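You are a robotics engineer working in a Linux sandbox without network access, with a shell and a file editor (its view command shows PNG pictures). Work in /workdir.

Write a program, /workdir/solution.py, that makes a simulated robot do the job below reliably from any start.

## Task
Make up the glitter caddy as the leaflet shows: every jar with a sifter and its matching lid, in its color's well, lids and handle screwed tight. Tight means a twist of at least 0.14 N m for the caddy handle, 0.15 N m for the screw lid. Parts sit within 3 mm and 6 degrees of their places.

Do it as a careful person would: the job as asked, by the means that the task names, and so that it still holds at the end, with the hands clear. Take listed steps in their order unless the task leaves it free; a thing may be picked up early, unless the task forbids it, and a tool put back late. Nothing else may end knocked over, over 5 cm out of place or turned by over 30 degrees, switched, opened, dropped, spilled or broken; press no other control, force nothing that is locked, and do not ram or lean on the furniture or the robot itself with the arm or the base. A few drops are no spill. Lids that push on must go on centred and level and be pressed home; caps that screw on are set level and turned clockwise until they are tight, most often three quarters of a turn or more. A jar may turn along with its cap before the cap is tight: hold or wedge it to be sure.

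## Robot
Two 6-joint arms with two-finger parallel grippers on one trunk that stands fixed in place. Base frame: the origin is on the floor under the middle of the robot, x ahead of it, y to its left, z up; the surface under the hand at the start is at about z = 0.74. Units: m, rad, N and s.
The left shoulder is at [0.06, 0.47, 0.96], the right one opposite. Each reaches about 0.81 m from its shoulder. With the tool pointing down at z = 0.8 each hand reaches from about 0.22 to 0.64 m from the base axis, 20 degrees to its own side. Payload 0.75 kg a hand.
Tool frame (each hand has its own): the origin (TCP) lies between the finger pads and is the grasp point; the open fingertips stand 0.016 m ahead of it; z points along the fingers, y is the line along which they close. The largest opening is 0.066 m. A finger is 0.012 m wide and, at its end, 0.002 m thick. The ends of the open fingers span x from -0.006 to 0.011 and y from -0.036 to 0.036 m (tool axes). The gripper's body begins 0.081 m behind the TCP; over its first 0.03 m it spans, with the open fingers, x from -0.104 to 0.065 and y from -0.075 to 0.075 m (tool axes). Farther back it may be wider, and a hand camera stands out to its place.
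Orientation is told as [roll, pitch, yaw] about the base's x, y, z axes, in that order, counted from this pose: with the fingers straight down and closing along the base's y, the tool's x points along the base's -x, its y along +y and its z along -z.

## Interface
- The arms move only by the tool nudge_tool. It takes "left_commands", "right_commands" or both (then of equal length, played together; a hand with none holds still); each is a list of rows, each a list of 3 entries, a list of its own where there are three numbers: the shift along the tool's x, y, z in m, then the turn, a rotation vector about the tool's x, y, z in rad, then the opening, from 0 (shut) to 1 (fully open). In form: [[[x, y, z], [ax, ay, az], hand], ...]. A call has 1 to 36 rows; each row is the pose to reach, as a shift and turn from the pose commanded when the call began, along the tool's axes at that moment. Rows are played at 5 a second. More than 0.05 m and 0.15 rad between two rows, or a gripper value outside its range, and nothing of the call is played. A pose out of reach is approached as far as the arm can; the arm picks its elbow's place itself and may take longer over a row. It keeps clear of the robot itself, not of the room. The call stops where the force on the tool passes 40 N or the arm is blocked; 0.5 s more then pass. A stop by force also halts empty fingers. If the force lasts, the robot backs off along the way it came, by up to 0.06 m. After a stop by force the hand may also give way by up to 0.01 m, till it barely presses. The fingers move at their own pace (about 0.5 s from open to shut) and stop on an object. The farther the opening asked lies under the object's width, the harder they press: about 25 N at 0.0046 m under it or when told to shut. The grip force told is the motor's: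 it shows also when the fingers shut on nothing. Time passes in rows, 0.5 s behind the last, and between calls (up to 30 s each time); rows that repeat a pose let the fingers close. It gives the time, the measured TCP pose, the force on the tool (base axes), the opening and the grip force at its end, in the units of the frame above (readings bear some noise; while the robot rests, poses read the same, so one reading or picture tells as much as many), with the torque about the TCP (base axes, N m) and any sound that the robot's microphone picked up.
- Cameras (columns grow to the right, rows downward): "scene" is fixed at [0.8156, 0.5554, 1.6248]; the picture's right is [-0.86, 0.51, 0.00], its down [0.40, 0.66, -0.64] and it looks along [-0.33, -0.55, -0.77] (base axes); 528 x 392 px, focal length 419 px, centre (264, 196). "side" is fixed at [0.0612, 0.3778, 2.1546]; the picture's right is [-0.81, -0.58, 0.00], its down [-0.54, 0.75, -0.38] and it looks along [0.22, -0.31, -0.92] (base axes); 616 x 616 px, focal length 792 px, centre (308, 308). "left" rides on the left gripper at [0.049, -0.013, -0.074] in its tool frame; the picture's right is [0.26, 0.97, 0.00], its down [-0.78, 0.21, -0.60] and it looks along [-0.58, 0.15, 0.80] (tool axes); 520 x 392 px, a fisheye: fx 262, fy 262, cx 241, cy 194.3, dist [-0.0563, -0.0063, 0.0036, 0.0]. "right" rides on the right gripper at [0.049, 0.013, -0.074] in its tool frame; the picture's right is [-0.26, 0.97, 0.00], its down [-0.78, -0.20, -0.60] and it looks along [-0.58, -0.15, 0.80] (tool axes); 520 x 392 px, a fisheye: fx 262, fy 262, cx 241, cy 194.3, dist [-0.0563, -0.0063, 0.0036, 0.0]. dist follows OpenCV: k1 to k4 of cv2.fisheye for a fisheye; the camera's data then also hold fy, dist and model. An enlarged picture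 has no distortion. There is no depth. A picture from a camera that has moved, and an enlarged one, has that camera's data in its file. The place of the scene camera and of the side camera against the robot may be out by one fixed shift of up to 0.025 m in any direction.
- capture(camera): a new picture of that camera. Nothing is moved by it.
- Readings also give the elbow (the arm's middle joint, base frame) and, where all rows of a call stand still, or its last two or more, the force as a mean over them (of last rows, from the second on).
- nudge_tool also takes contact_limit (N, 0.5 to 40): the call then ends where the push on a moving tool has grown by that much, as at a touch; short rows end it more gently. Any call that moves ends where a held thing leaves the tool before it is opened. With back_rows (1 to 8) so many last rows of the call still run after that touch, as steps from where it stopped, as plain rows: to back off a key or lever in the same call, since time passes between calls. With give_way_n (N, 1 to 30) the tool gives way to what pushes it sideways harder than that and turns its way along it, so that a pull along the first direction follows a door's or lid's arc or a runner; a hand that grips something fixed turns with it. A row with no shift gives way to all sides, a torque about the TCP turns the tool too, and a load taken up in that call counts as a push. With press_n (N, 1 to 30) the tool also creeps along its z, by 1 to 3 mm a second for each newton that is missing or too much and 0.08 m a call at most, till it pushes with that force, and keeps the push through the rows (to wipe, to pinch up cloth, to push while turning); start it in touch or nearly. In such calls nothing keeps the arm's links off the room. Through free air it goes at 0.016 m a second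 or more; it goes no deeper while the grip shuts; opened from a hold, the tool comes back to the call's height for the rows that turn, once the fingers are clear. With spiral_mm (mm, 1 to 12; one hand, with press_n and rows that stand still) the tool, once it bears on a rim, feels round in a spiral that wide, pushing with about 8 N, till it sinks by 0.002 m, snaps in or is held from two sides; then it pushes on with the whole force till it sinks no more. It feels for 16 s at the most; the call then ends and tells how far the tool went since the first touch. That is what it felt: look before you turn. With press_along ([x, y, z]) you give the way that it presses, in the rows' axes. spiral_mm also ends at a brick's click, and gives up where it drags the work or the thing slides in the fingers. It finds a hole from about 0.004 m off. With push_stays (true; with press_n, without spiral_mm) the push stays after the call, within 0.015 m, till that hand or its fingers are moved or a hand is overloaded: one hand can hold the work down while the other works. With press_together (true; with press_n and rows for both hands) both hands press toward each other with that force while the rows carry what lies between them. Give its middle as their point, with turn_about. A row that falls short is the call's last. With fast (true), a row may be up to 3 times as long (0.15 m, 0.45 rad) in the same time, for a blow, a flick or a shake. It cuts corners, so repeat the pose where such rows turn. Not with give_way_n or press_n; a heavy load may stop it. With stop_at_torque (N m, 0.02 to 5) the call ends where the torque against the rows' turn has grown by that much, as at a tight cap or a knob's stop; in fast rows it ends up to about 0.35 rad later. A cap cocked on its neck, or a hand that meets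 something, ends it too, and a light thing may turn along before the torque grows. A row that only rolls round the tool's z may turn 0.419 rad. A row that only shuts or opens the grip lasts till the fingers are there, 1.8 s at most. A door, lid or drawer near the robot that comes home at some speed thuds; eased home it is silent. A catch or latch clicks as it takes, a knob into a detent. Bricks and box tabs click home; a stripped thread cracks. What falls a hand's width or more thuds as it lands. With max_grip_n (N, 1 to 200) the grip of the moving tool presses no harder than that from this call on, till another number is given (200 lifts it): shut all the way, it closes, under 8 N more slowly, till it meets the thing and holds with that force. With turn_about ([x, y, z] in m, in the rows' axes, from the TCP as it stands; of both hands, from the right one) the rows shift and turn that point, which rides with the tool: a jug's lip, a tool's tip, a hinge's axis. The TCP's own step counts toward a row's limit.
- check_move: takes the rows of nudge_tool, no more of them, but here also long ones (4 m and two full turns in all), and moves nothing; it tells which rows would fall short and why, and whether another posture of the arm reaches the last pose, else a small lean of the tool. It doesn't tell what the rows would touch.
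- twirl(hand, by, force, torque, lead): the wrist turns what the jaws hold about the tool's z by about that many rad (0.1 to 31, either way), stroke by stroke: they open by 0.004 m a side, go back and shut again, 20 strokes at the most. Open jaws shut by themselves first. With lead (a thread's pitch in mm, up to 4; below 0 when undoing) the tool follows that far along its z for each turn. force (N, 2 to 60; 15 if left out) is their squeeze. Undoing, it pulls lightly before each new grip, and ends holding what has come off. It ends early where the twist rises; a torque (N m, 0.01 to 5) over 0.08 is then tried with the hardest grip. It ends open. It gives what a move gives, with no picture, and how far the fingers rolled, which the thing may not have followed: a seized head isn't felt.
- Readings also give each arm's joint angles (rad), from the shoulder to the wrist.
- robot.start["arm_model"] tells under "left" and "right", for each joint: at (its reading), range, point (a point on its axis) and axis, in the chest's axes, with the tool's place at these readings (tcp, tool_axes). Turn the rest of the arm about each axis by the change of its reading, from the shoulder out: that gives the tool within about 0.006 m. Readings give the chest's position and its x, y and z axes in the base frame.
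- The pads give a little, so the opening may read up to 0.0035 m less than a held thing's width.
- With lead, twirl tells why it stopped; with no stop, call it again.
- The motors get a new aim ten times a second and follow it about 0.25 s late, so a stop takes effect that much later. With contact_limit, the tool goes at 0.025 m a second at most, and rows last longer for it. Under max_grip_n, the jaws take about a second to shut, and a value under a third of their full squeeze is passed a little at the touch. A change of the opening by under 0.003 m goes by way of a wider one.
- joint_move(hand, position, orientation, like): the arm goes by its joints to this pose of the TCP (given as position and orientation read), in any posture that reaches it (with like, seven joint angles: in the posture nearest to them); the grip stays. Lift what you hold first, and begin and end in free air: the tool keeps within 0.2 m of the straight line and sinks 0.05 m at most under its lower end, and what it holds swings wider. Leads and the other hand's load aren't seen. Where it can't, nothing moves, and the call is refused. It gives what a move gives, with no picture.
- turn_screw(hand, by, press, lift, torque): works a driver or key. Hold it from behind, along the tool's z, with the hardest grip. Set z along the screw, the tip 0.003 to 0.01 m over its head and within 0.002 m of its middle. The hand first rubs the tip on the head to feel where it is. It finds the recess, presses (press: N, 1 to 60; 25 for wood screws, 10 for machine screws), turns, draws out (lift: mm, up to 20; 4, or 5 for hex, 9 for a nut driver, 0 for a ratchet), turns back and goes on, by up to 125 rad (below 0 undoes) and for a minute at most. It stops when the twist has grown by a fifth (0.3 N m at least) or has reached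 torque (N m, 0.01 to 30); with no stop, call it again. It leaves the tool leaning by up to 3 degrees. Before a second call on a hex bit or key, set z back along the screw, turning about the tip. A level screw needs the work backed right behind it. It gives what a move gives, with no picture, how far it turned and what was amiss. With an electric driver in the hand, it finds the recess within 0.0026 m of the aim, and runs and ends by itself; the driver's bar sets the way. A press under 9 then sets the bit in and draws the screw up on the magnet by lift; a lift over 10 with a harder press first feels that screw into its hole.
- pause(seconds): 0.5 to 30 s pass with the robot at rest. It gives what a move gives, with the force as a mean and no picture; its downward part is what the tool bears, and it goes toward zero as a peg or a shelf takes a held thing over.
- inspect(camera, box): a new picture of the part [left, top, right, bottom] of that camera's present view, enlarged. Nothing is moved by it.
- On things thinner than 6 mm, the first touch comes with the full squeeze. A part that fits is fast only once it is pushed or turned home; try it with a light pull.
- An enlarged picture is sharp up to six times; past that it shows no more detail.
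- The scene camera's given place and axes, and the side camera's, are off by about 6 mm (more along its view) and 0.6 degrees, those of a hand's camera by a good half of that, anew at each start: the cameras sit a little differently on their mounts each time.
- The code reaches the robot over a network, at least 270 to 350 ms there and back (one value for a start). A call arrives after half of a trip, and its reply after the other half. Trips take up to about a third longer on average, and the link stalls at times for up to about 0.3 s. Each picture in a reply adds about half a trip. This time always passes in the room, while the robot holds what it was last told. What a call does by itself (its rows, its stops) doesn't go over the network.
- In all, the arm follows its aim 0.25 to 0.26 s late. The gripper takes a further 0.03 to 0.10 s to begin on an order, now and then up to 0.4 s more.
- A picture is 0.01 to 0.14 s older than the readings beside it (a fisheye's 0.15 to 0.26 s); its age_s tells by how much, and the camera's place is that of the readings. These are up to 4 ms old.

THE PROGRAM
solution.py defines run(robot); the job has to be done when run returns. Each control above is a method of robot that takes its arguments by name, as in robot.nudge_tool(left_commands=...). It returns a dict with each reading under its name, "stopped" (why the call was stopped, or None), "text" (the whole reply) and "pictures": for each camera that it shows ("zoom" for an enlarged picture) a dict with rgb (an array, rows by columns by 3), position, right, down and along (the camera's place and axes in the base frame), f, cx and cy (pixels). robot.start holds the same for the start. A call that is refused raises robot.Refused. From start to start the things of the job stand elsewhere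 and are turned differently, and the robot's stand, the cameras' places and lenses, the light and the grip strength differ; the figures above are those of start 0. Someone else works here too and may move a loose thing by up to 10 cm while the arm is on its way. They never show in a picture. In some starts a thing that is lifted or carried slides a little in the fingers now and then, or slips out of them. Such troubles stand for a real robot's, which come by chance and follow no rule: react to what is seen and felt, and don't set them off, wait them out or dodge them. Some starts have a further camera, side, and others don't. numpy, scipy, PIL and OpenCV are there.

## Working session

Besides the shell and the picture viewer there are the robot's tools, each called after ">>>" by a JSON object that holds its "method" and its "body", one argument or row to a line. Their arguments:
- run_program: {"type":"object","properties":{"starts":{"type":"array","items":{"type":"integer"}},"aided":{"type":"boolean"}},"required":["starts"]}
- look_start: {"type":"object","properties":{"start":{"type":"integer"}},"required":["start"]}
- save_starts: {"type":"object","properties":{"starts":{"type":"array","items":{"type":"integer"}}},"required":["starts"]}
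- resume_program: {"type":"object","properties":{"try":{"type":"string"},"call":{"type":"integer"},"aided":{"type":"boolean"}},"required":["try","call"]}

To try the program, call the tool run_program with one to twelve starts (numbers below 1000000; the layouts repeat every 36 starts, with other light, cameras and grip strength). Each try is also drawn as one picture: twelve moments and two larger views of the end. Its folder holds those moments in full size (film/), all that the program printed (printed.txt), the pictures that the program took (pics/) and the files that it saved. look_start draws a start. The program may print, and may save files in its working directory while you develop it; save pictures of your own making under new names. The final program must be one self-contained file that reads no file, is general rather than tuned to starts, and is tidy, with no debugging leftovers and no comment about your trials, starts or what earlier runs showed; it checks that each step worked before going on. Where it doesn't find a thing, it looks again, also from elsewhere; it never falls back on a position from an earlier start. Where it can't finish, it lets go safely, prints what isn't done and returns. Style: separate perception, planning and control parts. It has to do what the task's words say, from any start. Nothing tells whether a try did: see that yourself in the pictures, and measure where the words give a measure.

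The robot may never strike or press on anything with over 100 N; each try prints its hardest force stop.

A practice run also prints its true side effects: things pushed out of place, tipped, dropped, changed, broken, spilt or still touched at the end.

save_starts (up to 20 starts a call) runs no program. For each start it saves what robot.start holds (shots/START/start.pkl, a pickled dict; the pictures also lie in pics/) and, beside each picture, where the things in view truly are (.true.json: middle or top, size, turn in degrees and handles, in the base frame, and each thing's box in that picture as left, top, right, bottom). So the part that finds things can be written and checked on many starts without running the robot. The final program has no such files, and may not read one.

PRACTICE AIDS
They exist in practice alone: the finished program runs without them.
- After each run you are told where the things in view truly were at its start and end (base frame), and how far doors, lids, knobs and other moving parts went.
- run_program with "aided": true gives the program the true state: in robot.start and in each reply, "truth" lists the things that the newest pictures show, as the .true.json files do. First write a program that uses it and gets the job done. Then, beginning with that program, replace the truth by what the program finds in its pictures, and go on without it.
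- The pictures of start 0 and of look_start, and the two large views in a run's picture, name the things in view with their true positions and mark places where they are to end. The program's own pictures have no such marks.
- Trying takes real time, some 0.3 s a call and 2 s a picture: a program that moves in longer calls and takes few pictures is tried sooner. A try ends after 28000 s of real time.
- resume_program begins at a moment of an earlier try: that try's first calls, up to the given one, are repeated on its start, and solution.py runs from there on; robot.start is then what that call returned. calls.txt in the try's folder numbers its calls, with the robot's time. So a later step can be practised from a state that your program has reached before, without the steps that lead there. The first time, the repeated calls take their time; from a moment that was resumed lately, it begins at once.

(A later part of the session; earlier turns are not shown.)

```bash
cd /workdir && cat src/36_table.py src/37_caddy.py src/38_locate.py src/44_calibration.py
```

```text
# ======================================================================
# Perception: the table and what lies on it
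# ======================================================================

TABLE_TOP = 0.740
MAT_TOP = 0.748
TABLE_BORDER = 0.22  # how far the table runs on beyond the mat, up to the wall


class Grid:
    """Square cells over all of the table that the hands can reach."""

    CELL = 0.003
    CORNER = np.array([0.15, -0.75])
    SHAPE = (270, 480)
    POINTS = np.dstack([CORNER + CELL * np.indices(SHAPE).transpose(1, 2, 0), np.zeros(SHAPE)])

    @classmethod
    def index(cls, points):
        cells = np.clip(np.rint((points[..., :2] - cls.CORNER) / cls.CELL), 0, np.array(cls.SHAPE) - 1).astype(int)
        return cells[..., 0], cells[..., 1]

    @classmethod
    def at(cls, layer, points):
        return layer[cls.index(points)]

    @classmethod
    def distances(cls, point):
        return np.hypot(cls.POINTS[..., 0] - point[0], cls.POINTS[..., 1] - point[1])

    @classmethod
    def disc(cls, radius):
        return cv2.getStructuringElement(cv2.MORPH_ELLIPSE, (1 + 2 * round(radius / cls.CELL),) * 2)


class Mat:
    """Where the work mat covers the table, and how much bare ground there is around each cell."""

    def __init__(self, views):
        votes, bare = np.zeros((2, *Grid.SHAPE))
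        for view in views:
            pixels = view.project(Grid.POINTS + UP * MAT_TOP)
            clear = view.shows_clearly(pixels)
            votes += (view.sample(view.ground[0], pixels) - 0.5) * clear
            bare += (view.sample(np.maximum(*view.ground), pixels) - 0.4) * clear
        self.openness = cv2.filter2D(np.float32(bare > 0), -1, Grid.disc(0.05) / Grid.disc(0.05).sum())
        covered = cv2.morphologyEx((votes > 0).astype(np.uint8), cv2.MORPH_OPEN, Grid.disc(0.021))
        _, labels, stats, _ = cv2.connectedComponentsWithStats((votes > 0).astype(np.uint8))
        cells = np.argwhere((labels == 1 + stats[1:, cv2.CC_STAT_AREA].argmax()) & (covered > 0))
        corners = cv2.boxPoints(cv2.minAreaRect(np.float32(cells[:, ::-1])))
        inside = cv2.fillConvexPoly(np.zeros(Grid.SHAPE, np.uint8), np.rint(corners).astype(np.int32), 1) > 0
        self.margin = Grid.CELL * (ndimage.distance_transform_edt(inside) - ndimage.distance_transform_edt(~inside))
        self.corner = Grid.POINTS[inside].min(axis=0)  # the near one on the right
        self.ground = np.where(inside, MAT_TOP, TABLE_TOP)


def find_spots(views, paints, caddy):
    """For each paint, the points where the views agree on a patch of it, amid bare ground or on the caddy; best first."""
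    levels, on_caddy = (0.762, 0.785, 0.82, 0.845), Grid.distances(caddy) < CADDY_RADIUS + 0.03
    inner, outer = (patch / np.float32(patch.sum()) for patch in
                    (Grid.disc(0.015), Grid.disc(0.033) - np.pad(Grid.disc(0.027), 2)))
    scores = np.zeros((len(paints), len(levels), *Grid.SHAPE), np.float32)
    for k, z in enumerate(levels):
        count = np.zeros(Grid.SHAPE, np.float32)
        for view in views:
            pixels = np.float32(view.project(Grid.POINTS + UP * z))
            colours, clear = view.sample(view.levels, pixels), np.float32(view.shows_clearly(pixels))
            seen, ring = cv2.filter2D(clear, -1, inner) > 0.8, cv2.filter2D(clear, -1, outer) + 0.01
            bare = np.minimum(1.5 * cv2.filter2D(clear * view.sample(np.maximum(*view.ground), pixels), -1, outer) / ring, 1)
            count += seen
            for score, paint in zip(scores, paints):
                strength = paint_strength(paint, colours)
                excess = cv2.filter2D(strength, -1, inner) - cv2.filter2D(strength * clear, -1, outer) / ring
                score[k] += seen * np.tanh(excess / 0.25) * np.maximum(on_caddy, bare if k < 2 else paint == "brown")
        scores[:, k] /= count + 0.3
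    spots = {}
    for score, paint in zip(scores, paints):
        best = score.max(axis=0)
        peaks = np.argwhere((best == cv2.dilate(best, Grid.disc(0.03))) & (best > 0.1))
        spots[paint] = [Grid.POINTS[i, j] + UP * levels[score[:, i, j].argmax()]
                        for i, j in sorted(peaks, key=lambda cell: -best[tuple(cell)])]
    return spots


def find_clutter(views, mat, known):
    """How high things other than the known ones (point clouds) can stand on each cell.

    A column ends where some picture shows bare ground behind it."""
    masks, covered, free = [], np.zeros(Grid.SHAPE, bool), np.zeros(Grid.SHAPE, bool)
    for view in views:
        pixels = view.project(Grid.POINTS + UP * MAT_TOP)
        wood, unknown = cv2.erode(view.ground[1], np.ones((3, 3), np.uint8)), view.blind.copy()
        on_mat = pixels[(mat.margin > 0.006) & view.shows(pixels, -20)]
        if len(on_mat):
            cv2.fillConvexPoly(wood, cv2.convexHull(np.int32(on_mat)), 0)
        for cloud in known:
            middle = cloud.mean(axis=0)
            if view.shows(view.project(middle), -150):
                cv2.fillConvexPoly(unknown, cv2.convexHull(np.int32(view.project(cloud + 0.008 * unit(cloud - middle)))), 1)
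        masks.append(cv2.morphologyEx(view.ground[0] | wood, cv2.MORPH_OPEN, np.ones((7, 7), np.uint8)) * (1 - unknown))
        seen = view.shows(pixels, 3) & (view.sample(unknown, pixels) == 0)
        covered |= seen
        free |= seen & (view.sample(masks[-1], pixels) > 0)
    covered &= ~free & (Grid.POINTS[..., 0] > mat.corner[0])
    covered = cv2.morphologyEx(np.uint8(covered), cv2.MORPH_OPEN, np.ones((2, 2), np.uint8)) > 0
    covered &= (np.abs(mat.margin) > 0.012)

    steps = np.arange(MAT_TOP, MAT_TOP + 0.25, 0.008)
    feet = Grid.POINTS[covered]
    tops = np.full(len(feet), steps[-1])
    for (view, mask), z in itertools.product(zip(views, masks), steps):
        pixels = view.project(feet + UP * z)
        column, row = np.int32(np.clip(pixels + 0.5, 0, [view.width - 1, view.height - 1])).T
        tops[view.shows(pixels) & (mask[row, column] > 0) & (tops > z)] = z
    heights = np.zeros(Grid.SHAPE)
    heights[covered] = tops
    return heights


def find_caddy(view):
    """Looks for the five rings anywhere on the table."""
    grid = Grid.POINTS + UP * (MAT_TOP + CADDY_HEIGHT)
    pixels, disc = view.project(grid), np.float32(Grid.disc(0.029))
    levels = view.sample(view.levels, pixels)
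    maps = [np.sqrt(np.abs(cv2.filter2D(np.minimum(paint_strength(colour, levels), 0.2) * view.shows(pixels), -1, disc)))
            for colour in COLOURS]
    options = []
    for yaw in np.radians(np.arange(0, 360, 5)):
        turn = rotation(UP * yaw)
        total = sum(np.roll(paint, np.rint(-(turn @ well_centre(colour))[:2] / Grid.CELL).astype(int), (0, 1))
                    for colour, paint in zip(COLOURS, maps)) * (grid[..., 0] < 0.72)
        options.append((total.max(), Pose(turn, grid[np.unravel_index(total.argmax(), total.shape)])))
    rough = max(options, key=lambda option: option[0])[1]
    return fit_edges([view], ring_edges, rough, freedom(0.02, 0.02, 0.15, 0.15), (0.016, 0.012, 0.008, 0.005, 0.003, 0.002))


# ======================================================================
# Perception: where a part is
# ======================================================================

SEEN = {JAR: 0.38, SIFTER: 0.52, LID: 0.63, HANDLE: 0.42}  # the least support of a loose part
PLAIN = {JAR: 0.6, SIFTER: 0.7, LID: 0.74, HANDLE: 0.55}  # with this much, nothing else is tried
HELD = 0.28  # the least support of a part in the fingers' shade


def views_of(views, spot):
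    """The sharpest few of the views that show a spot."""
    ring = spot + 0.012 * circle(6)
    showing = [view for view in views if view.shows_clearly(view.project(ring)).mean() > 0.6]
    return sorted(showing, key=lambda view: norm(view.pose.p - spot) / view.f)[:4]


def fit_loose(part, views, world, spot):
    """The pose of a loose part near a spot: upright, tilted on the mat's edge, or any other way up."""
    shape, best = part.shape, Fit(Pose(p=spot), 0.0, 0.0)
    rise, covers = 0.028 * world.over_caddy(spot), world.covers(spot, part)

    def refined(pose, tilt):
        fit = fit_edges(views, unhidden(part.edges, pose, covers), pose, freedom(0.005, 0.002, tilt, tilt), (0.007, 0.005, 0.003))
        fit.support -= world.doubt(part, fit.pose)
        return fit

    for tilts, count in (((0.0,), 1), ((0.25, 0.55), 4), ((0.9, 1.55, 2.7, math.pi), 6)) if views else ():
        axes = [leaning(tilt, way) for tilt in tilts for way in circle(1 + round(22 * math.sin(tilt)))]
        starts = [world.rest(part, axis, spot - shape.bulk * axis).raised(1.2 * rise) for axis in axes]
        rough = [search(views, part.edges, start, around(0.016, rise, 0.004), 0.002, 1)[0] for start in starts]
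        fits = [refined(pose, 0.15 * (count > 1)) for _, pose in sorted(rough, key=lambda entry: -entry[0])[:count]]
        best = max([best, *fits], key=lambda fit: fit.worth)
        if best.support > PLAIN[shape] and (count > 1 or not world.on_edge(part, best.pose)):
            break
    return best


def fit_near(views, edges_from, start, spread, steps):
    """The best fit at a pose or, where the pictures say so, at one of the steps away from it."""
    def merit(fit):
        step = np.r_[fit.pose.p - start.p, np.cross(start.z, fit.pose.z)]
        surprise = np.sum(np.linalg.lstsq(np.transpose(spread), step, rcond=None)[0] ** 2)
        return (fit.support - 0.2) * fit.length / max(fits[0].length, 0.05) - 0.008 * min(surprise, 10)

    starts = [start] + [pose for _, pose in search(views, edges_from, start, steps, 0.0006, 4)]
    fits = [fit_edges(views, edges_from, pose, spread, (0.0035, 0.002)) for pose in starts]
    return max(fits, key=merit)


def centred(hold, shape):
    """A part's pose in the tool's frame once the closing fingers have squared it up."""
    axis = unit(hold.z * [1, 0, 1])
    return Pose.along(axis, hold @ (UP * shape.grip) * [1, 0, 1] - shape.grip * axis)


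def fit_held(part, view, tool, hold):
    """Where a part sits between the fingers; it may have slid, sunk, or swung about the pads."""
    start, closing = tool @ hold, tool.R[:, 1]
    shifts = np.c_[tool.R.T, np.zeros((3, 3))] * [[0.002], [0.001], [0.002]]
    turns = np.array([0.06 * closing, (0.05 if part.shape is HANDLE else 0.015) * np.cross(closing, start.z)])
    spread = np.r_[shifts, np.c_[np.cross(turns, start.p - tool @ PAD), turns]]
    sinking = 0.002 * unit(closing * closing[2] - UP)
    slips = lattice((np.r_[np.cross(sinking, closing), 0, 0, 0], -5, 5), (spread[3], -7, 7),
                    (np.r_[sinking, 0, 0, 0], -4, int(min(0.034, 0.75 * part.shape.length) / 0.002)))
    return fit_near([view], part.edges, start, spread, slips)


def unhidden(edges_from, pose, covers):
    """A model's edges without what the covering parts hide of it at about this pose."""
    def edges(eye):
        left = edges_from(eye)
        for cover in covers:
            left = [edge.clear_of(eye, cover.shape, pose.inverse() @ cover.pose) for edge in left]
        return left
    return edges


class World:
    """What is known of the table, the caddy and the parts."""

    def __init__(self):
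        self.jars = [Part(JAR, colour, colour) for colour in COLOURS]
        self.sifters = [Part(SIFTER, "white", colour) for colour in COLOURS]
        self.lids = [Part(LID, colour, colour) for colour in COLOURS]
        self.handle = Part(HANDLE, "brown")
        self.parts = [*self.lids, *self.jars, *self.sifters, self.handle]
        self.caddy = self.mat = None
        self.clutter = np.zeros(Grid.SHAPE)

    @property
    def loose(self):
        return [part for part in self.parts if part.pose and not part.placed]

    def others(self, *without):
        return [part for part in self.parts if part.pose and part not in without]

    def under(self, part):
        """The parts that this one goes on, the lowest first."""
        shapes = {SIFTER: (JAR,), LID: (JAR, SIFTER)}.get(part.shape, ())
        return [other for other in self.parts if other.well == part.well and other.shape in shapes]

    def seat(self, part):
        """Where a part belongs."""
        if self.under(part):
            base = self.under(part)[0].pose.p
        else:
            base = self.caddy @ well_centre(part.well) if part.well else self.caddy.p
        return Pose(p=base + UP * part.shape.seat)

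    def sits(self, part, slack=0.0):
        """Whether a part is in its place, or at most the slack above it, as far as a picture can tell."""
        miss = self.seat(part).inverse() @ part.pose
        return norm(miss.p[:2]) < 0.004 and miss.p[2] < slack + (0.006 if part.shape is JAR else 0.0028) and miss.z[2] > 0.994

    def is_perched(self, part):
        """Whether a part lies on the rim of its seat."""
        miss = self.seat(part).inverse() @ part.pose
        return norm(miss.p) < 0.013 and miss.z[2] > 0.8

    def is_awkward(self, part):
        """Whether it takes more than one picture to tell how a part lies."""
        return part.pose.z[2] < 0.995 or self.on_edge(part, part.pose) or self.over_caddy(part.pose.p)

    def move_caddy(self, pose):
        for part in self.parts:
            if part.placed:
                part.pose = pose @ self.caddy.inverse() @ part.pose
        self.caddy = pose

    def clouds(self, *without):
        middles = [np.zeros(3), *map(well_centre, COLOURS)]
        caddy = [PETAL.skin(0.002) + middle - UP * CADDY_HEIGHT / 2 for middle in middles]
        caddy += [STUD.skin(0.002) + UP * STUD.length / 2] * (STUD not in without)
        return [self.caddy @ cloud for cloud in caddy] + [part.cloud for part in self.others(*without)]

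    def heights(self, *without):
        """The top of the ground, the caddy or a part over each cell."""
        heights, points = self.mat.ground.copy(), np.concatenate(self.clouds(*without))
        np.maximum.at(heights, Grid.index(points), points[:, 2])
        return heights

    def covers(self, point, *without):
        """The parts near enough to hide something at this point."""
        return [part for part in self.others(*without) if norm(level(part.pose.p - point)) < 0.16]

    def edges(self, part):
        """The edges of a part that its neighbours and, for a jar, its well leave in sight."""
        covers = self.covers(part.pose.p, part, *self.under(part))
        if part.shape is JAR and norm(part.pose.p - self.seat(part).p) < 0.02:
            covers.append(Part(PETAL, None, pose=Pose(p=self.caddy @ well_centre(part.well) - UP * CADDY_HEIGHT / 2)))
        return unhidden(part.edges, part.pose, covers)

    def rest(self, part, axis, point):
        """The pose of a part that stands on the ground with this axis, its middle over the point."""
        shape = part.shape
        low = point + shape.radius * unit(level(axis)) * axis[2] - axis * shape.length / 2 * abs(axis[2])
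        return Pose.along(axis, [*point[:2], Grid.at(self.mat.ground, low) + shape.depth(axis)])

    def on_edge(self, part, pose):
        return -part.shape.radius - 0.01 < Grid.at(self.mat.margin, pose.p) < 0.008

    def doubt(self, part, pose):
        """How much speaks against a part resting at this pose, in terms of support."""
        skin = pose @ part.shape.skin(0.005)
        gap = np.min(skin[:, 2] - Grid.at(self.mat.ground, skin))
        afloat = max(-gap, 0.0 if self.over_caddy(pose.p) else gap)
        overhanging = 0.004 - part.shape.body[0, 0] < Grid.at(self.mat.margin, pose.p) < -0.003
        unsteady = overhanging if pose.z[2] > 0.9999 else not self.on_edge(part, pose)
        return 20 * max(0.0, afloat - 0.005) + 0.04 * unsteady + 0.06 * (pose.z[2] < -0.5)

    def over_caddy(self, point):
        return norm(level(point - self.caddy.p)) < CADDY_RADIUS

    def find_parts(self, views):
        """Forgets the loose parts that the views show to be gone, and looks for all that are missing."""
        for part in self.loose:
            fit = fit_edges(views_of(views, part.spot), self.edges(part), part.pose, freedom(0.002, 0.001), (0.005, 0.003))
            if fit.visible > 0.8 and fit.support < 0.7 * SEEN[part.shape]:
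                part.lose()
        missing = [part for part in self.parts if not part.pose]
        spots = find_spots(views, sorted({part.paint for part in missing}), self.caddy.p) if missing else {}

        @cache
        def fit_at(shape, paint, spot):
            return fit_loose(Part(shape, paint), views_of(views, np.array(spot)), self, np.array(spot))

        for part in missing:
            fits = []
            for spot in self._likely(part, spots[part.paint]):
                fit = fit_at(part.shape, part.paint, tuple(spot))
                if fit.support > SEEN[part.shape] and fit.visible > 0.9 and self._vacant(part, fit.pose.p):
                    fits.append(fit)
                    if fit.support > PLAIN[part.shape] and not self.over_caddy(spot):
                        break
            if fits:
                part.pose = max(fits, key=lambda fit: fit.worth).pose

    def _likely(self, part, spots):
        """The spots worth a closer look; on the caddy only for a part that has gone missing."""
        spots = [spot for spot in spots if self._vacant(part, spot)]
        likely = [spot for spot in spots if not self.over_caddy(spot)][:5 if part.shape is SIFTER else 3]
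        if part.last_spot is not None:
            likely += [part.last_spot, *[spot for spot in spots if self.over_caddy(spot)][:3]]
            likely += [self.caddy @ well_centre(part.well) + UP * 0.02] if part.well else []
        return likely

    def _vacant(self, part, point):
        """Whether a part can be at this point: on the open table or the caddy, and not where another is known to be."""
        in_the_open = (Grid.at(self.mat.openness, point) > (0.1 if part.shape is HANDLE else 0.3)
                       and Grid.at(self.mat.margin, point) > -TABLE_BORDER)
        return ((in_the_open or self.over_caddy(point))
                and all(norm(level(point - other.spot)) > 0.028 for other in self.loose)
                and all(norm(point - other.pose.p) > 0.014 for other in self.others() if other.placed))


# ======================================================================
# Perception: where the hands and their cameras truly are
# ======================================================================

SIGHTING_NOISE = np.r_[[0.0004] * 3, [0.003] * 3]


class HandEye:
    """An arm's joint offsets and the seat of its camera on the gripper."""

    SPREAD = np.r_[[0.01] * 3, [0.06] * 3, 0.003, 0.003, 0.006, [0.005] * 3]

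    def __init__(self, chain):
        self.chain = chain
        self.errors = np.zeros(12)
        self.cast = np.zeros(2)
        self.told = []  # the poses of tool and camera that the robot gave for each picture
        self.told_mount = None

    @property
    def offsets(self):
        return self.errors[:6]

    @property
    def mount(self):
        """The camera's pose in the tool's frame."""
        return self.told_mount.stepped(self.errors[6:])

    def view(self, picture, motors, gap):
        view = View(picture)
        view.eye, view.told, view.gap = self, view.pose, gap
        self.told.append((self.chain.forward(motors), view.told))
        return self.corrected(view)

    def corrected(self, view):
        """A view with what is known of the errors now.

        The arm creeps after a reading, so its posture is taken from the place that is told for the camera."""
        terms = np.concatenate([np.c_[tool.R, np.eye(3)] for tool, _ in self.told] + [0.3 * np.eye(6)[3:]])
        reaches = np.concatenate([camera.p - tool.p for tool, camera in self.told] + [np.zeros(3)])
        place, misreading = np.split(np.linalg.lstsq(terms, reaches, rcond=None)[0], 2)
        self.told_mount = Pose(Rotation.from_matrix([tool.R.T @ camera.R for tool, camera in self.told]).mean().as_matrix(), place)
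        view = view.recast(self.cast)
        view.motors = self.chain.inverse(view.told.shifted(-misreading) @ self.told_mount.inverse())
        view.pose = self.camera(view, self.errors)
        view.fingers = self.chain.forward(view.motors + self.offsets) @ finger_skins(view.gap)
        return view

    def balance(self, views):
        """Takes the camera's colour cast from how it shows the mat."""
        samples = []
        for view in views:
            tint = np.dstack(chroma(view.levels)) - MAT_CHROMA
            grey = np.all(np.abs(tint) < [0.09, 0.13], axis=2) & (view.rgb.min(axis=2) > 80) & (view.rgb.max(axis=2) < 190)
            samples.append(tint[grey] + view.cast)
        self.cast = np.median(np.concatenate(samples + [[self.cast]]), axis=0)

    def camera(self, view, errors):
        return self.chain.forward(view.motors + errors[:6]) @ self.told_mount.stepped(errors[6:])

    def sensitivity(self, joints, point):
        """How each error shifts and turns a thing seen at this point."""
        tool, axes, pivots = self.chain.links(joints)
        camera = tool @ self.mount
        axes = np.r_[axes, np.zeros((3, 3)), camera.R.T]
        shifts = np.cross(axes, point - np.r_[pivots, [camera.p] * 6])
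        shifts[6:9] = camera.R.T
        return np.r_[shifts.T, axes.T]


def calibrate(eyes, sightings):
    """Sets the eyes' errors so that all sightings (view, caddy's pose in the camera) agree.

    Returns the caddy's pose and by how far each sighting misses it."""
    first = sightings[0][0].pose @ sightings[0][1]
    flat = Pose(rotation(UP * bearing(first.R[:, 0])), [*first.p[:2], MAT_TOP + CADDY_HEIGHT])

    def errors_of(values):
        return {eye: values[6 + 12 * i:18 + 12 * i] * HandEye.SPREAD for i, eye in enumerate(eyes)}

    def residuals(values):
        caddy, errors = flat.stepped(values[:6] * 0.01), errors_of(values)
        misses = [caddy.step_to(view.eye.camera(view, errors[view.eye]) @ seen) / SIGHTING_NOISE for view, seen in sightings]
        return np.r_[np.ravel(misses), values[2:5] * [3, 10, 10], values[6:]]

    start = np.r_[np.zeros(6), np.ravel([eye.errors / HandEye.SPREAD for eye in eyes])]
    values = least_squares(residuals, start, loss="soft_l1", f_scale=2.0, ftol=1e-5).x
    for eye, errors in errors_of(values).items():
        eye.errors = errors
    caddy = flat.stepped(values[:6] * 0.01 * [1, 1, 1, 0, 0, 1])
    return caddy, [norm((view.eye.camera(view, view.eye.errors) @ seen).p - caddy.p) for view, seen in sightings]
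```

```bash
cd /workdir && cat src/50_chain.py src/60_plan.py
```

```text
# ======================================================================
# Planning: the arm's kinematics
# ======================================================================

class Chain:
    """Waist, shoulder, elbow and a roll-pitch-roll wrist, sized from the robot's own model."""

    TOOL_IN_WRIST = np.array([[0.0, 0.0, 1.0], [0.0, 1.0, 0.0], [-1.0, 0.0, 0.0]])

    def __init__(self, model, chest):
        moving = [0, 1, 3, 4, 5, 6]
        at, points = np.array(model["at"])[moving], np.array(model["point"])[moving]
        upper = points[2] - points[1]
        self.shoulder = points[1] + chest
        self.upper = norm(upper)
        self.fore = norm(points[4] - points[2])
        self.hand = norm(model["tcp"] - points[4])
        self.handedness = model["axis"][0][2]
        self.crank = math.atan2(upper[2], upper @ heading(self.handedness * at[0])) + at[1]
        self.ends = np.array(model["range"])[moving] + [0.04, -0.04]
        self.limits = self.ends + [0.08, -0.08]
        self.limits[3] = (-1.9, 1.9)
        self.limits[4, 0] = 0.25
        self.wall = -0.65  # the least y that the hand may go to

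    def links(self, joints):
        """The tool's pose, and each joint's axis and a point on it."""
        R, axes = np.eye(3), []
        for index, angle in zip((2, 1, 1, 0, 1, 0), joints - [0, 0, math.pi / 2, 0, 0, 0]):
            axes.append(R[:, index])
            R = R @ rotation(np.eye(3)[index] * angle)
        rise = self.crank - joints[1]
        elbow = self.shoulder + self.upper * (math.cos(rise) * heading(joints[0]) + math.sin(rise) * UP)
        wrist = elbow + self.fore * axes[3]
        tool = Pose(R @ self.TOOL_IN_WRIST, wrist + self.hand * axes[5])
        return tool, np.array(axes), np.array([self.shoulder, self.shoulder, elbow, wrist, wrist, wrist])

    def forward(self, joints):
        return self.links(joints)[0]

    def stretch(self, pose):
        """The wrist's distance from the shoulder, as a share of the arm's length."""
        return norm(pose.p - self.hand * pose.z - self.shoulder) / (self.upper + self.fore)

    def inverse(self, pose):
        """The joint angles for a pose, whether or not they are allowed."""
        x, y, z = pose.p - self.hand * pose.z - self.shoulder
        span = min(math.hypot(x, y, z), self.upper + self.fore - 1e-6)
        at_shoulder = math.acos(min(1.0, (self.upper**2 + span**2 - self.fore**2) / (2 * self.upper * span)))
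        at_elbow = math.acos(min(1.0, (self.upper**2 + self.fore**2 - span**2) / (2 * self.upper * self.fore)))
        waist, rise = math.atan2(y, x), math.atan2(z, math.hypot(x, y)) + at_shoulder
        droop = math.pi - at_elbow - rise
        M = (rotation(UP * waist) @ rotation([0, droop, 0])).T @ pose.R @ self.TOOL_IN_WRIST.T
        return np.array([waist, self.crank - rise, droop - self.crank + rise + math.pi / 2,
                         math.atan2(M[1, 0], -M[2, 0]), math.acos(min(1.0, M[0, 0])), math.atan2(M[0, 1], M[0, 2])])

    def is_cramped(self, pose):
        """Whether the gripper would come too near the wall, the beam that carries the arms, or its own shoulder."""
        x, y, z = (pose @ gripper_points(FULL_GAP) - self.shoulder).T
        beam = np.hypot(np.maximum(x - 0.115, 0), np.maximum(z + 0.14, 0)) < 0.018
        return bool(np.any(beam | ((np.hypot(x, y) < 0.08) & (z < 0.03)) | (y + self.shoulder[1] < self.wall)))

    def reaches(self, pose):
        if not 0.25 < self.stretch(pose) < 0.975 or self.is_cramped(pose):
            return False
        joints = self.inverse(pose)
        return bool(np.all((joints > self.limits[:, 0]) & (joints < self.limits[:, 1])))

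    def nearest(self, pose):
        """The pose, drawn in toward the shoulder where it is out of reach."""
        wrist = pose.p - self.hand * pose.z - self.shoulder
        limit = math.sqrt(max((0.975 * (self.upper + self.fore)) ** 2 - wrist[2] ** 2, 0.01))
        return pose.shifted(unit(level(wrist)) * min(0.0, limit - norm(wrist[:2])))

    def line(self, start, end):
        """Joint angles along the straight line between two poses."""
        step = start.step_to(end)
        count = 1 + int(max(norm(step[:3]) / 0.012, norm(step[3:]) / 0.1))
        return [self.inverse(start.toward(end, (i + 1) / count)) for i in range(count)]


def joint_steps(start, end, step):
    return list(np.linspace(start, end, 2 + int(np.max(np.abs(end - start) / step)))[1:])


# ======================================================================
# Planning: grasps, places and paths
# ======================================================================

SCREWING_SIDE, HELPING_SIDE = SIDES = "right", "left"
STATION_REACH = 0.505  # from the screwing arm's shoulder to the caddy's stud
LIFT = 0.06
STAND_OFF = Pose(p=[0.0, 0.0, -0.065])  # from a grasp to where the hand has a last look
SLANTS = np.radians([0, *np.ravel(np.outer([10, 20, 30, 38, 46, 55, 65, 80, 95, 115, 134], [1, -1]))])
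SEATING_SLANT = {JAR: np.radians([-21, 39]), SIFTER: np.radians([-21, 21]), LID: (-0.01, 0.01), HANDLE: (-0.01, 0.01)}
ROOM_TO_GRASP, ROOM_TO_LEAVE = 0.009, 0.005
MAKESHIFTS = ((ROOM_TO_GRASP, 0.0, 0.0), (0.004, 0.0, 0.8), (0.004, 0.004, 1.2), (0.004, 0.008, 1.8))  # room, rise, cost


def holding(shape, slant):
    """A part's pose in the tool's frame when the fingers lean against its axis by the slant."""
    R = rotation([0, slant, 0]) @ np.diag([1.0, -1.0, -1.0])
    return Pose(R, PAD - R[:, 2] * shape.grip)


def open_gap(shape, room):
    return min(FULL_GAP, 2 * (shape.radius + room))


def brought_to(tool, hold, goal):
    """The tool's pose, least changed, in which what it holds has the goal's place and axis."""
    return Pose(rotation_onto((tool @ hold).z, goal.z) @ (tool @ hold).R, goal.p) @ hold.inverse()


class Obstacles:
    """Height maps of all that stands on the table, grown by a margin."""

    def __init__(self, world, *without, across=0.003, above=0.0015):
        self.sure, self.unsure = (cv2.dilate(layer, Grid.disc(across)) + above for layer in (world.heights(*without), world.clutter))

    @classmethod
    def for_travel(cls, world, load):
        """With wide margins, and wherever someone may have pushed a loose part since it was seen."""
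        obstacles = cls(world, load, across=0.018, above=0.015)
        for part in world.loose:
            if part is not load:
                near = Grid.distances(part.pose.p) < 0.125
                obstacles.sure[near] = np.maximum(obstacles.sure[near], part.cloud[:, 2].max() + 0.01)
        return obstacles

    def cost(self, points):
        """About 1 for a solid collision; less for a graze, or where clutter only may be."""
        index, z = Grid.index(points), points[..., 2]
        sure = np.clip((self.sure[index] - z) / 0.004, 0, 1)
        unsure = np.clip((self.unsure[index] - z) / 0.008, 0, 1) * np.interp(z, [0.77, 0.84], [0.8, 0.2])
        return float(sure.max() + unsure.max() + sure.mean() + unsure.mean())


@dataclass
class Stance:
    cost: float
    tool: Pose


def best_stance(chain, pose, hold, gap, obstacles, roll=0.0, failed=()):
    """The best way round a part's axis for the hand to hold it at this pose, if there is one."""
    stances, points = [], gripper_points(gap)
    for turn in np.arange(24) * math.pi / 12:
        tool = pose @ Pose(rotation(UP * turn)) @ hold.inverse()
        if tool.z[2] < 0.1 and all(map(chain.reaches, (tool, tool.raised(LIFT), tool @ STAND_OFF))):
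            joints = chain.inverse(tool)
            if abs(joints[5]) < 2.7:
                cloud = tool @ points
                strain = 8 * max(0.0, chain.stretch(tool) - 0.93) + 0.1 * abs(joints[3]) + 0.04 * abs(joints[5] - roll)
                strain += 0.7 * sum(norm(tool.step_to(other) * [10, 10, 10, 1, 1, 1]) < 0.3 for other in failed)
                stances.append(Stance(10 * obstacles.cost(np.r_[cloud, cloud - 0.03 * tool.z]) + strain + (1 + tool.z[2]), tool))
    return min(stances, key=lambda stance: stance.cost, default=None)


@dataclass
class Grasp(Stance):
    side: str
    slant: float
    hold: Pose
    gap: float


@dataclass
class Transfer:
    """One arm takes a part at the grasp and brings it to the goal."""
    cost: float
    grasp: Grasp
    goal: Pose
    seats: bool


class Planner:
    TOLERABLE = 5.0

    def __init__(self, world, chains):
        self.world, self.chains = world, chains
        self.failed = []  # the grasps that were tried since the last one that held

    def release(self, part, side, hold, goal, obstacles, roll=0.0):
        """How to hold a part at a goal. On the mat it may be let go from a little higher."""
        goal = goal if self.world.over_caddy(goal.p) else goal.raised(0.005)
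        return best_stance(self.chains[side], goal, hold, open_gap(part.shape, ROOM_TO_LEAVE), obstacles, roll)

    def grasps(self, part, obstacles):
        """The best grasp for each arm and slant; with a narrower opening or higher up where there is little room."""
        for (side, chain), slant in itertools.product(self.chains.items(), SLANTS):
            found = []
            for room, rise, cost in MAKESHIFTS:
                gap = open_gap(part.shape, room)
                stance = best_stance(chain, part.pose.raised(rise), holding(part.shape, slant), gap, obstacles, failed=self.failed)
                if stance:
                    found.append(Grasp(stance.cost + cost, stance.tool, side, slant, stance.tool.inverse() @ part.pose, gap))
                if not stance or stance.cost < 1.3:
                    break
            yield from sorted(found, key=lambda grasp: grasp.cost)[:1]

    def transfer(self, part, keep_out=None):
        """The next move of a part: to its seat if one grasp does it, else to a better spot on the mat.

        With keep_out (points), it only moves away from those."""
        world, others = self.world, Obstacles(self.world, part)
        grasps = list(self.grasps(part, others))

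        def options(goal, chosen, extra, obstacles=others):
            for grasp in chosen:
                if release := self.release(part, grasp.side, grasp.hold, goal, obstacles):
                    yield Transfer(grasp.cost + release.cost + 0.5 * abs(grasp.slant) + extra, grasp, goal, seats=not extra)

        def stages():
            if keep_out is None:
                low, high = SEATING_SLANT[part.shape]
                yield options(world.seat(part), [grasp for grasp in grasps if low < grasp.slant < high], 0.0,
                              Obstacles(world, part, *world.under(part)))
            spots = self._free_spots(part, keep_out)
            for cost, spot in spots:
                yield options(world.rest(part, UP, spot), grasps, 1.5 + cost)
            for cost, spot in spots if part.pose.z[2] < 0.8 else ():
                for side, chain in self.chains.items():
                    outward = unit(level(spot - chain.shoulder))
                    for axis in circle(4) @ rotation(-UP * bearing(outward)):
                        yield options(world.rest(part, axis, spot), [grasp for grasp in grasps if grasp.side == side],
                                      3.0 + cost + abs(axis @ outward) + 2 * (part.pose.z[2] > -0.3))

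        found = []
        for count, stage in enumerate(stages()):
            found += stage
            if count % 5 == 0 and any(option.cost < self.TOLERABLE - 2 * option.seats for option in found):
                break
        return min(found, key=lambda option: option.cost, default=None)

    def put_down(self, part, side, hold):
        """A free spot, upright or else lying, for a part that is in the hand."""
        obstacles = Obstacles(self.world, part)
        for axis in (UP, *circle(4), -UP, part.pose.z):
            for _, spot in self._free_spots(part):
                goal = self.world.rest(part, axis, spot)
                release = self.release(part, side, hold, goal, obstacles)
                if release and release.cost < self.TOLERABLE:
                    return goal
        return None

    def _free_spots(self, part, keep_out=None):
        """Roomy spots on the mat with their costs, those first that the screwing arm reaches best."""
        taken = (self.world.heights(part) > MAT_TOP + 0.002) | (self.world.clutter > 0)
        room = ndimage.distance_transform_edt(~taken) * Grid.CELL
        for point in [self.world.caddy.p] if keep_out is None else keep_out:
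            room = np.minimum(room, Grid.distances(point) - CADDY_RADIUS - 0.01)
        reach = Grid.distances(self.chains[SCREWING_SIDE].shoulder)
        costs = 20 * np.maximum(0.06 - room, 0) + 6 * np.maximum(reach - 0.53, 0) + Grid.distances(part.pose.p)
        costs[(room < 0.036) | (self.world.mat.margin < 0.028)] = np.inf
        spots = []
        while len(spots) < 30 and np.isfinite(costs.min()):
            cell = np.unravel_index(costs.argmin(), costs.shape)
            spots.append((costs[cell], Grid.POINTS[cell]))
            costs[Grid.distances(Grid.POINTS[cell]) < 0.05] = np.inf
        return spots

    def caddy_track(self):
        """Points from the caddy to where one hand reaches every well from straight above."""
        world, helper = self.world, self.chains[HELPING_SIDE]
        allowed = (Grid.distances(self.chains[SCREWING_SIDE].shoulder) < STATION_REACH) & (world.mat.margin > 0.08)
        clear = ndimage.distance_transform_edt(world.clutter == 0) * Grid.CELL

        def cost(track):
            return (norm(level(track[-1] - helper.shoulder)) + 0.02 * len(self.in_the_way(track))
                    + max(0.0, CADDY_RADIUS - Grid.at(world.mat.margin, track[-1]))
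                    + 3 * max(0.0, CADDY_RADIUS + 0.01 - Grid.at(clear, track[-1])))

        stations = Grid.POINTS[::2, ::2][allowed[::2, ::2]] + UP * world.caddy.p[2]
        return min((np.linspace(world.caddy.p, station, 8) for station in stations), key=cost)

    def caddy_in_reach(self):
        return norm(level(self.world.caddy.p - self.chains[SCREWING_SIDE].shoulder)) < STATION_REACH + 0.012

    def in_the_way(self, track):
        def gap(part):
            return np.linalg.norm(level(track[:, None] - [*part.ends, part.pose.p]), axis=2).min() - CADDY_RADIUS - part.shape.radius
        return [part for part in self.world.loose if gap(part) < (0.022 if part.shape is HANDLE else 0.012)]

    def sequence(self):
        """All parts in the leaflet's order, each kind beginning with the well that is hardest to reach.

        The sifters are alike, so those near the helping arm are given the wells near it."""
        world, helper, screwer = self.world, self.chains[HELPING_SIDE].shoulder, self.chains[SCREWING_SIDE].shoulder
        jars = sorted(world.jars, key=lambda jar: -norm(world.seat(jar).p - helper))
        sifters = sorted(world.sifters, key=lambda sifter: -norm(sifter.pose.p - helper) if sifter.pose else 0)
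        for sifter, jar in zip(sifters, jars):
            sifter.well = jar.well
        lids = sorted(world.lids, key=lambda lid: -norm(world.caddy @ well_centre(lid.well) - screwer))
        return [*jars, *sifters, *lids, world.handle]


def route(chain, joints, goal, points, obstacles):
    """Joint angles from here to a pose, over what is in the way and no higher than that takes."""
    start, options = chain.forward(joints), []
    lowest = min(start.p[2], goal.p[2])
    for rise in np.arange(0, 0.3, 0.015):
        first, last = (chain.nearest(pose.raised(max(0.0, lowest + rise - pose.p[2]))) for pose in (start, goal))
        cruise = joint_steps(chain.inverse(first), chain.inverse(last), np.array([0.02, 0.03, 0.04, 0.08, 0.06, 0.15]))
        poses = [chain.forward(step) for step in cruise]
        cost = obstacles.cost(np.array([pose @ points for pose in poses])) + any(map(chain.is_cramped, poses))
        options.append((cost + 0.5 * rise, first, cruise, last))
        if cost == 0:
            break
    _, first, cruise, last = min(options, key=lambda option: option[0])
    return chain.line(start, first) + cruise + chain.line(last, goal)


def is_high(tool):
    """Whether the gripper is above even the tallest part."""
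    return (tool @ gripper_points(FULL_GAP))[:, 2].min() > MAT_TOP + HANDLE.length + 0.03


def viewpoint(chain, mount, point, distance, slant=0.2, swing=0.0):
    """A tool pose from which the hand's camera looks down at a point, as nearly as asked as the arm allows."""
    aim = unit(mount.z + 1.2 * UP)
    changes = lattice(([0.05, 0, 0], -8, 20), ([0, 0.3, 0], -4, 4), ([0, 0, 0.03], -2, 4))
    for tilt, turn, farther in changes[np.argsort(np.linalg.norm(changes * [1, 0.7, 6], axis=1))]:
        R = tool_axes(bearing(point - chain.shoulder) + swing + turn, slant + tilt - angle_between(aim, UP))
        tool = Pose(R, point - R @ (mount.p + (distance + farther) * aim))
        if chain.reaches(tool) and is_high(tool):
            return tool
    return resting_pose(chain)


def resting_pose(chain):
    return Pose(tool_axes(0.0), chain.shoulder + [0.3, 0.0, 0.06])


def peeping_pose(tool, mount, point, height, closeness):
    """The tool, raised by the height and shifted till its camera sees the point past what it holds."""
    camera = tool.raised(height) @ mount
    sight = tool.z + closeness * camera.z
    return tool.raised(height).shifted(point - camera.p - sight * (point - camera.p)[2] / sight[2])


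def calibration_postures(eye, point, count):
    """Postures, high over everything, whose views of a point tell most about an arm's errors."""
    chain, mount, options = eye.chain, eye.mount, []
    for pitch, lean, roll, distance in itertools.product((0, 0.35, 0.7, 1.0), (-0.35, 0, 0.35),
                                                         (-1.6, -0.8, 0, 0.8, 1.6), (0.22, 0.26, 0.3, 0.36)):
        R = tool_axes(bearing(point - chain.shoulder), pitch) @ rotation([lean, 0, 0]) @ rotation([0, 0, roll])
        tool = Pose(R, point - R @ (mount.p + distance * unit(mount.z + 0.6 * UP)))
        steep = unit((tool @ mount).p - point)[2] > 0.6
        if steep and is_high(tool) and chain.reaches(tool) and tool.p[0] < point[0] + 0.02:
            joints = chain.inverse(tool)
            gains = np.c_[eye.sensitivity(joints, point) * HandEye.SPREAD, np.diag([0.05, 0.05, 0.05, 0, 0, 0.1])]
            gains /= SIGHTING_NOISE[:, None]
            options.append((joints, gains.T @ gains))
    known, postures = np.eye(18), []
    while options and len(postures) < count:
        joints, gain = options.pop(int(np.argmax([np.linalg.slogdet(known + option[1])[1] for option in options])))
        known = known + gain
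        postures.append(joints)
    return sorted(postures, key=lambda joints: joints[5])
```

```bash
cd /workdir && cat src/70_arm.py src/75_scout.py
```

```text
# ======================================================================
# Control: the arms
# ======================================================================

class Setback(Exception):
    """A step didn't work out; it can be tried again after a new look."""


class Arm:
    """Moves one hand through true poses, allowing for its joints' offsets, sag and friction."""

    ROWS_PER_CALL = 36

    def __init__(self, robot, side):
        self.robot, self.side = robot, side
        self.chain = Chain(robot.start["arm_model"][side], np.round(robot.start["chest position"], 3))
        self.eye = HandEye(self.chain)
        self.opening = 1.0
        self.command = None  # the motors' aim
        self.adrift = True  # the aim is lost after a stop or a move by feel
        self.load = self.hold = None  # the part in the hand and its pose in the tool's frame
        self._read(robot.start)
        self.lens = self.eye.view(robot.start["pictures"][side], self.motors, self.gap)

    @property
    def joints(self):
        return self.motors + self.eye.offsets

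    @property
    def pose(self):
        return self.chain.forward(self.joints)

    def _read(self, reply):
        turn = Rotation.from_euler("xyz", reply[f"{self.side}_orientation"]).as_matrix()
        self._stand_at(self.chain.inverse(Pose(turn @ TOOL_DOWN, reply[f"{self.side}_position"])))
        self.gap = reply[f"{self.side}_finger_gap"]
        self.squeeze = reply[f"{self.side}_finger_force"]

    def _stand_at(self, motors):
        self.motors = motors
        if self.load:
            self.load.pose = self.pose @ self.hold

    def _call(self, name, **arguments):
        try:
            return getattr(self.robot, name)(**arguments)
        except self.robot.Refused as reason:
            self.adrift = True
            raise Setback(f"the robot refused a call: {reason}") from reason

    def _nudge(self, steps, **feel):
        """Plays rows of six numbers and returns why they were stopped, if they were."""
        rows = [[step[:3].tolist(), step[3:].tolist(), self.opening] for step in steps]
        reply = self._call("nudge_tool", **{f"{self.side}_commands": rows}, **feel)
        self._read(self._call("pause", seconds=1.0) if reply["stopped"] and not feel else reply)
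        stopped = reply["stopped"] or ("a pose was out of reach" if "out of reach" in reply["text"] else "")
        self.adrift |= bool(feel or stopped)
        if self.load and not self.holds(self.load.shape):
            part, self.load = self.load, None
            if not part.placed:
                part.lose()
            raise Setback(f"the {part} slipped out of the fingers")
        return stopped

    def _lag_limits(self, motors):
        """How far each joint trails its command while its angle rises, and while it falls."""
        load = norm((self.chain.links(motors)[2][3] - self.chain.shoulder)[:2]) / 0.52
        return (np.radians([-0.1, 1.3 * load - 0.85, 0.0, -0.12, -0.15, -0.15]),
                np.radians([0.1, 1.9 * load**2, 0.4, 0.12, 0.25, 0.1]))

    def _commands(self, path):
        """Motor commands that take up each joint's slack along a path of true joint angles."""
        motors, (least, most) = self.motors, self._lag_limits(self.motors)
        lag = np.clip(motors - self.command, least - 0.012, most + 0.012)  # any more is a push on something
        for joints in path:
            change = np.clip(joints - self.eye.offsets, *self.chain.ends.T) - motors
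            motors = motors + change
            slack = np.where(change > 0, *self._lag_limits(motors)) - lag
            rate = np.where(slack * change < 0, 5.0, 0.1) * np.abs(change)
            lag = lag + np.clip(slack, -rate, rate)
            yield motors - lag

    def relax(self):
        """Aims the motors so that the hand stays where it is without pushing."""
        self.command = self.motors - np.mean(self._lag_limits(self.motors), axis=0)
        aim, sign = self.chain.forward(self.command), self.chain.handedness
        with suppress(Setback):  # refused close to the robot's body; the next move tries again
            reply = self._call("joint_move", hand=self.side, position=aim.p.tolist(),
                               orientation=Rotation.from_matrix(aim.R @ TOOL_DOWN).as_euler("xyz").tolist(),
                               like=np.insert(self.command * [sign, 1, 1, sign, 1, sign], 2, 0.0).tolist())
            self._read(reply)
            self.adrift = bool(reply["stopped"])

    def follow(self, path, stride=0.04):
        """Goes through true joint angles and eases into the last."""
        if self.adrift:
            self.relax()
        stops = [self.command]
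        for command in self._commands(path):
            stops += joint_steps(stops[-1], command, 0.04)
        poses = [self.chain.forward(stop) for stop in stops]
        steps = np.array([a.step_to(b) for a, b in zip(poses, poses[1:])])
        lengths = np.maximum(np.linalg.norm(steps[:, :3], axis=1) / stride, np.linalg.norm(steps[:, 3:], axis=1) / 0.135)
        marks = np.r_[0, np.cumsum(lengths + 1e-6)]
        to_go = np.r_[np.arange(0.9, marks[-1], 1.0)[::-1], [d for d in (0.35, 0.1) if d < marks[-1]], 0]
        rows = list(np.column_stack([np.interp(marks[-1] - to_go, marks, joint) for joint in np.transpose(stops)]))
        while rows:
            aim = self.chain.forward(self.command)
            steps = [aim.step_to(self.chain.forward(row)) for row in rows[:self.ROWS_PER_CALL]]
            steps = list(itertools.takewhile(lambda step: norm(step[3:]) < 2.0, steps))
            self.command, rows = rows[len(steps) - 1], rows[len(steps):]
            if stopped := self._nudge(steps):
                raise Setback(stopped)

    def move(self, pose, stride=0.02):
        self.follow(self.chain.line(self.pose, self.chain.nearest(pose)), stride)

    def swing(self, joints):
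        self.follow(joint_steps(self.joints, joints, 0.1))

    def line_up(self, pose, way, tolerance, point=PAD):
        """Creeps along a way up to a pose, till a point of the tool is on that line."""
        self.move(pose.shifted(-0.008 * way))
        for distance in (0.006, 0.004, 0.003, 0.002, 0.001, 0.0):
            if norm(np.cross(self.pose @ point - pose @ point, way)) < tolerance:
                return
            self.move(pose.shifted(-distance * way), 0.01)

    def grip(self, gap):
        self.opening = min(1.0, gap / FULL_GAP)
        self._nudge([np.zeros(6)] * 2)

    def holds(self, shape):
        return 1.3 * shape.radius < self.gap < 2 * shape.radius + 0.002

    def let_go(self):
        if self.adrift:
            self.relax()
        part, self.load = self.load, None
        self.grip(open_gap(part.shape, ROOM_TO_LEAVE) if part else self.gap + 2 * ROOM_TO_GRASP)

    def roll_to(self, roll):
        """Rolls the open hand on the spot."""
        if self.adrift:
            self.relax()
        angles = joint_steps(0.0, roll - self.joints[5], 0.4)
        self.command = self.command + np.eye(6)[5] * angles[-1]
        self._nudge([np.eye(6)[5] * angle for angle in angles])

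    def twist(self, step, press, torque):
        """Presses on the load and turns it clockwise as far as one call goes; True if the torque was met."""
        start = self.load.pose
        angles = np.r_[np.zeros(4), np.arange(step, self.chain.limits[5, 1] - 0.1 - self.motors[5], step)]
        pivot = level(self.hold.p)
        steps = [np.r_[pivot - rotation(UP * angle) @ pivot, UP * angle] for angle in angles[:self.ROWS_PER_CALL]]
        stopped = self._nudge(steps, press_n=press, stop_at_torque=torque)
        if self.load.pose.p[2] > start.p[2] + 0.005:  # the robot has backed off, with all that hangs on the thread
            self.move(brought_to(self.pose, self.hold, start), 0.005)
        return "torque" in stopped

    def zoom(self, points, radius):
        """An enlarged picture of what lies within the radius of some points."""
        lens, points = self.lens, np.atleast_2d(points)
        lens.pose = self.pose @ self.eye.mount
        pixels, radii = lens.project(points), np.array([[radius * lens.scale(point)] for point in points])
        low, high = np.min(pixels - radii, axis=0), np.max(pixels + radii, axis=0)
        half = min(np.max(high - low), lens.height) / 2
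        middle = np.clip((low + high) / 2, half, np.array([lens.width, lens.height]) - half)
        reply = self._call("inspect", camera=self.side, box=[int(v) for v in np.r_[middle - half, middle + half]])
        view = self.eye.view(reply["pictures"]["zoom"], self.motors, self.gap)
        self._stand_at(view.motors)
        return view


class Hands:
    """Both arms; only one at a time works over the table."""

    def __init__(self, robot, world):
        self.world = world
        self.arms = {side: Arm(robot, side) for side in SIDES}
        self.working = self.arms[SCREWING_SIDE]

    def take(self, side):
        for arm in self.arms.values():
            if arm.side != side:
                self.park(arm)
        self.working = self.arms[side]
        return self.working

    def take_nearest(self, point):
        return self.take(min(SIDES, key=lambda side: norm(point - self.arms[side].chain.shoulder)))

    def park(self, arm):
        rest = resting_pose(arm.chain)
        if norm(arm.pose.p - rest.p) > 0.03:
            self.travel(arm, rest)

    def travel(self, arm, goal):
        goal = arm.chain.nearest(goal)
        if self.world.mat is None:
            arm.swing(arm.chain.inverse(goal))
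            return
        points = np.r_[gripper_points(FULL_GAP), arm.hold @ arm.load.shape.skin(0.012) if arm.load else [PAD]]
        arm.follow(route(arm.chain, arm.joints, goal, points, Obstacles.for_travel(self.world, arm.load)))


# ======================================================================
# Control: looking
# ======================================================================

class Scout:
    """Takes the hands' cameras where they are needed and keeps the world up to date."""

    SWEEPS = {"right": [(0.36, -0.1), (0.36, -0.32), (0.36, -0.54), (0.63, -0.54), (0.63, -0.32), (0.63, -0.1)],
              "left": [(0.36, 0.38), (0.63, 0.38), (0.63, 0.12), (0.36, 0.12)]}

    def __init__(self, hands, world):
        self.hands, self.world = hands, world

    def look(self, arm, point, distance, radius, slant=0.2, swing=0.0):
        arm.opening = 1.0
        self.hands.travel(arm, viewpoint(arm.chain, arm.eye.mount, point, distance, slant, swing))
        return arm.zoom(point, radius)

    def sweep(self, side, swing=0.0):
        """Pictures of all of the table on one side."""
        arm = self.hands.take(side)
        return [self.look(arm, np.array([x, y + 0.1 * swing, MAT_TOP]), 0.42, 0.23, swing=swing) for x, y in self.SWEEPS[side]]

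    def get_bearings(self):
        """Finds out where the hands and their cameras truly are, and what lies where."""
        for swing in (0.0, 0.5, -0.5):
            views, sightings = [], []
            for side in SIDES:
                swept = self.sweep(side, swing)
                self.hands.working.eye.balance(swept)
                views += swept
                sightings += self._tour(self.hands.working, [view for view, _ in sightings[-1:]] or swept)
            if len(sightings) >= 10:
                self.world.caddy, misses = calibrate([arm.eye for arm in self.hands.arms.values()], sightings)
                if max(misses) < 0.002:
                    break
        if self.world.caddy is None:
            raise Setback("the caddy wasn't found")
        views = [view.eye.corrected(view) for view in views]
        self.world.mat = Mat(views)
        for arm in self.hands.arms.values():
            arm.chain.wall = self.world.mat.corner[1] - TABLE_BORDER
        self._take_stock(views)

    def _tour(self, arm, views):
        """Sightings of the caddy, which is somewhere in the views, from telling postures."""
        caddy = max(map(find_caddy, views), key=lambda fit: fit.support * fit.visible)
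        sightings = []
        for joints in calibration_postures(arm.eye, caddy.pose.p, 6) if caddy.support > 0.4 else ():
            arm.swing(joints)
            for radius in (0.135, 0.3):
                view = arm.zoom(caddy.pose.p, radius)
                fit = find_caddy(view)
                if fit.support > 0.55 and fit.visible > 0.7:
                    sightings.append((view, view.pose.inverse() @ fit.pose))
                    break
        return sightings

    def _take_stock(self, views):
        self.world.find_parts(views)
        self.world.clutter = find_clutter(views, self.world.mat, self.world.clouds())

    def find(self, parts):
        """Looks all over the table, from new angles each time, till these parts are found."""
        for swing in (0.6, -0.6, 0.0):
            if all(part.pose for part in parts):
                return
            first = self.hands.working.side
            self._take_stock([view for side in sorted(SIDES, key=lambda side: side != first) for view in self.sweep(side, swing)])

    def look_round(self, arm, point, distance=0.3, radius=0.17):
        """Looks at the surroundings of a point from three sides."""
        self.world.find_parts([self.look(arm, point, distance, radius, slant, swing)
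                               for slant, swing in ((0.55, 0.8), (0.05, 0.0), (0.55, -0.8))])

    def examine(self, part):
        """Finds out afresh how a part lies."""
        part.lose()
        self.look_round(self.hands.take_nearest(part.last_spot), part.last_spot, 0.24, 0.06 + 0.6 * part.shape.length)
        if not part.pose:
            raise Setback(f"the {part} isn't where it was")

    def spot(self, arm, part):
        """Makes sure from close by where a loose part is."""
        view = arm.zoom(part.ends, 0.04)
        fit = fit_near([view], self.world.edges(part), part.pose, freedom(0.003, 0.0015, 0.03, 0.03), around(0.008, 0.002))
        self._update(part, fit, 0.9 if self.world.is_awkward(part) else 1.15)

    @staticmethod
    def _update(part, fit, strictness):
        if fit.support < strictness * SEEN[part.shape]:
            part.lose()
            raise Setback(f"the {part} isn't where it was")
        part.pose = fit.pose

    def check_hold(self, arm, view=None):
        """Updates where the load sits between the fingers; True if it is plainly about where it was."""
        part, before = arm.load, arm.load.ends
        fit = fit_held(part, view or arm.zoom(part.ends, 0.04), arm.pose, arm.hold)
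        if fit.support > HELD:
            part.pose, arm.hold = fit.pose, arm.pose.inverse() @ fit.pose
        return fit.support > SEEN[part.shape] and max(map(norm, part.ends - before)) < 0.005

    def check_caddy(self, view):
        """Follows small shifts of the caddy."""
        world = self.world
        fit = fit_near([view], unhidden(ring_edges, world.caddy, world.covers(world.caddy.p)), world.caddy,
                       freedom(0.003, 0.0003, yaw=0.04), around(0.006, yaw=0.08))
        if fit.support < 0.45:
            raise Setback("the caddy isn't where it was")
        world.move_caddy(fit.pose)

    def find_caddy_again(self, arm):
        world = self.world
        for distance, swing in ((0.28, 0.0), (0.42, 0.6), (0.42, -0.6)):
            view = self.look(arm, world.caddy.p, distance, 0.6 * distance, swing=swing)
            rough = find_caddy(view).pose
            starts = world.caddy, Pose(rotation(UP * bearing(rough.R[:, 0])), [*rough.p[:2], world.caddy.p[2]])
            edges = unhidden(ring_edges, world.caddy, [part for part in world.parts if part.placed])
            fit = max((fit_near([view], edges, start, freedom(0.008, 0.0003, yaw=0.1), around(0.012, yaw=0.12))
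                       for start in starts), key=lambda fit: fit.support)
            if fit.support > 0.55:
                world.move_caddy(fit.pose)
                return
        raise Setback("the caddy wasn't found")

    def centre(self, view, part):
        """Updates where a part stands within the play of its seat."""
        fit = fit_near([view], self.world.edges(part), part.pose, freedom(0.001, 0.0003), around(0.003, stride=0.001))
        fit.pose = Pose(p=[*fit.pose.p[:2], part.pose.p[2]])
        if part.shape is not JAR:
            self._update(part, fit, 0.9)
        elif fit.support > HELD:
            part.pose = fit.pose

    def measure(self, view, part):
        """Updates the pose of a part that has been let go at its seat; it may stand high or askew."""
        fit = fit_near([view], self.world.edges(part), Pose(p=part.pose.p), freedom(0.002, 0.003, 0.04), around(0.006, 0.008))
        self._update(part, fit, 0.9)
```

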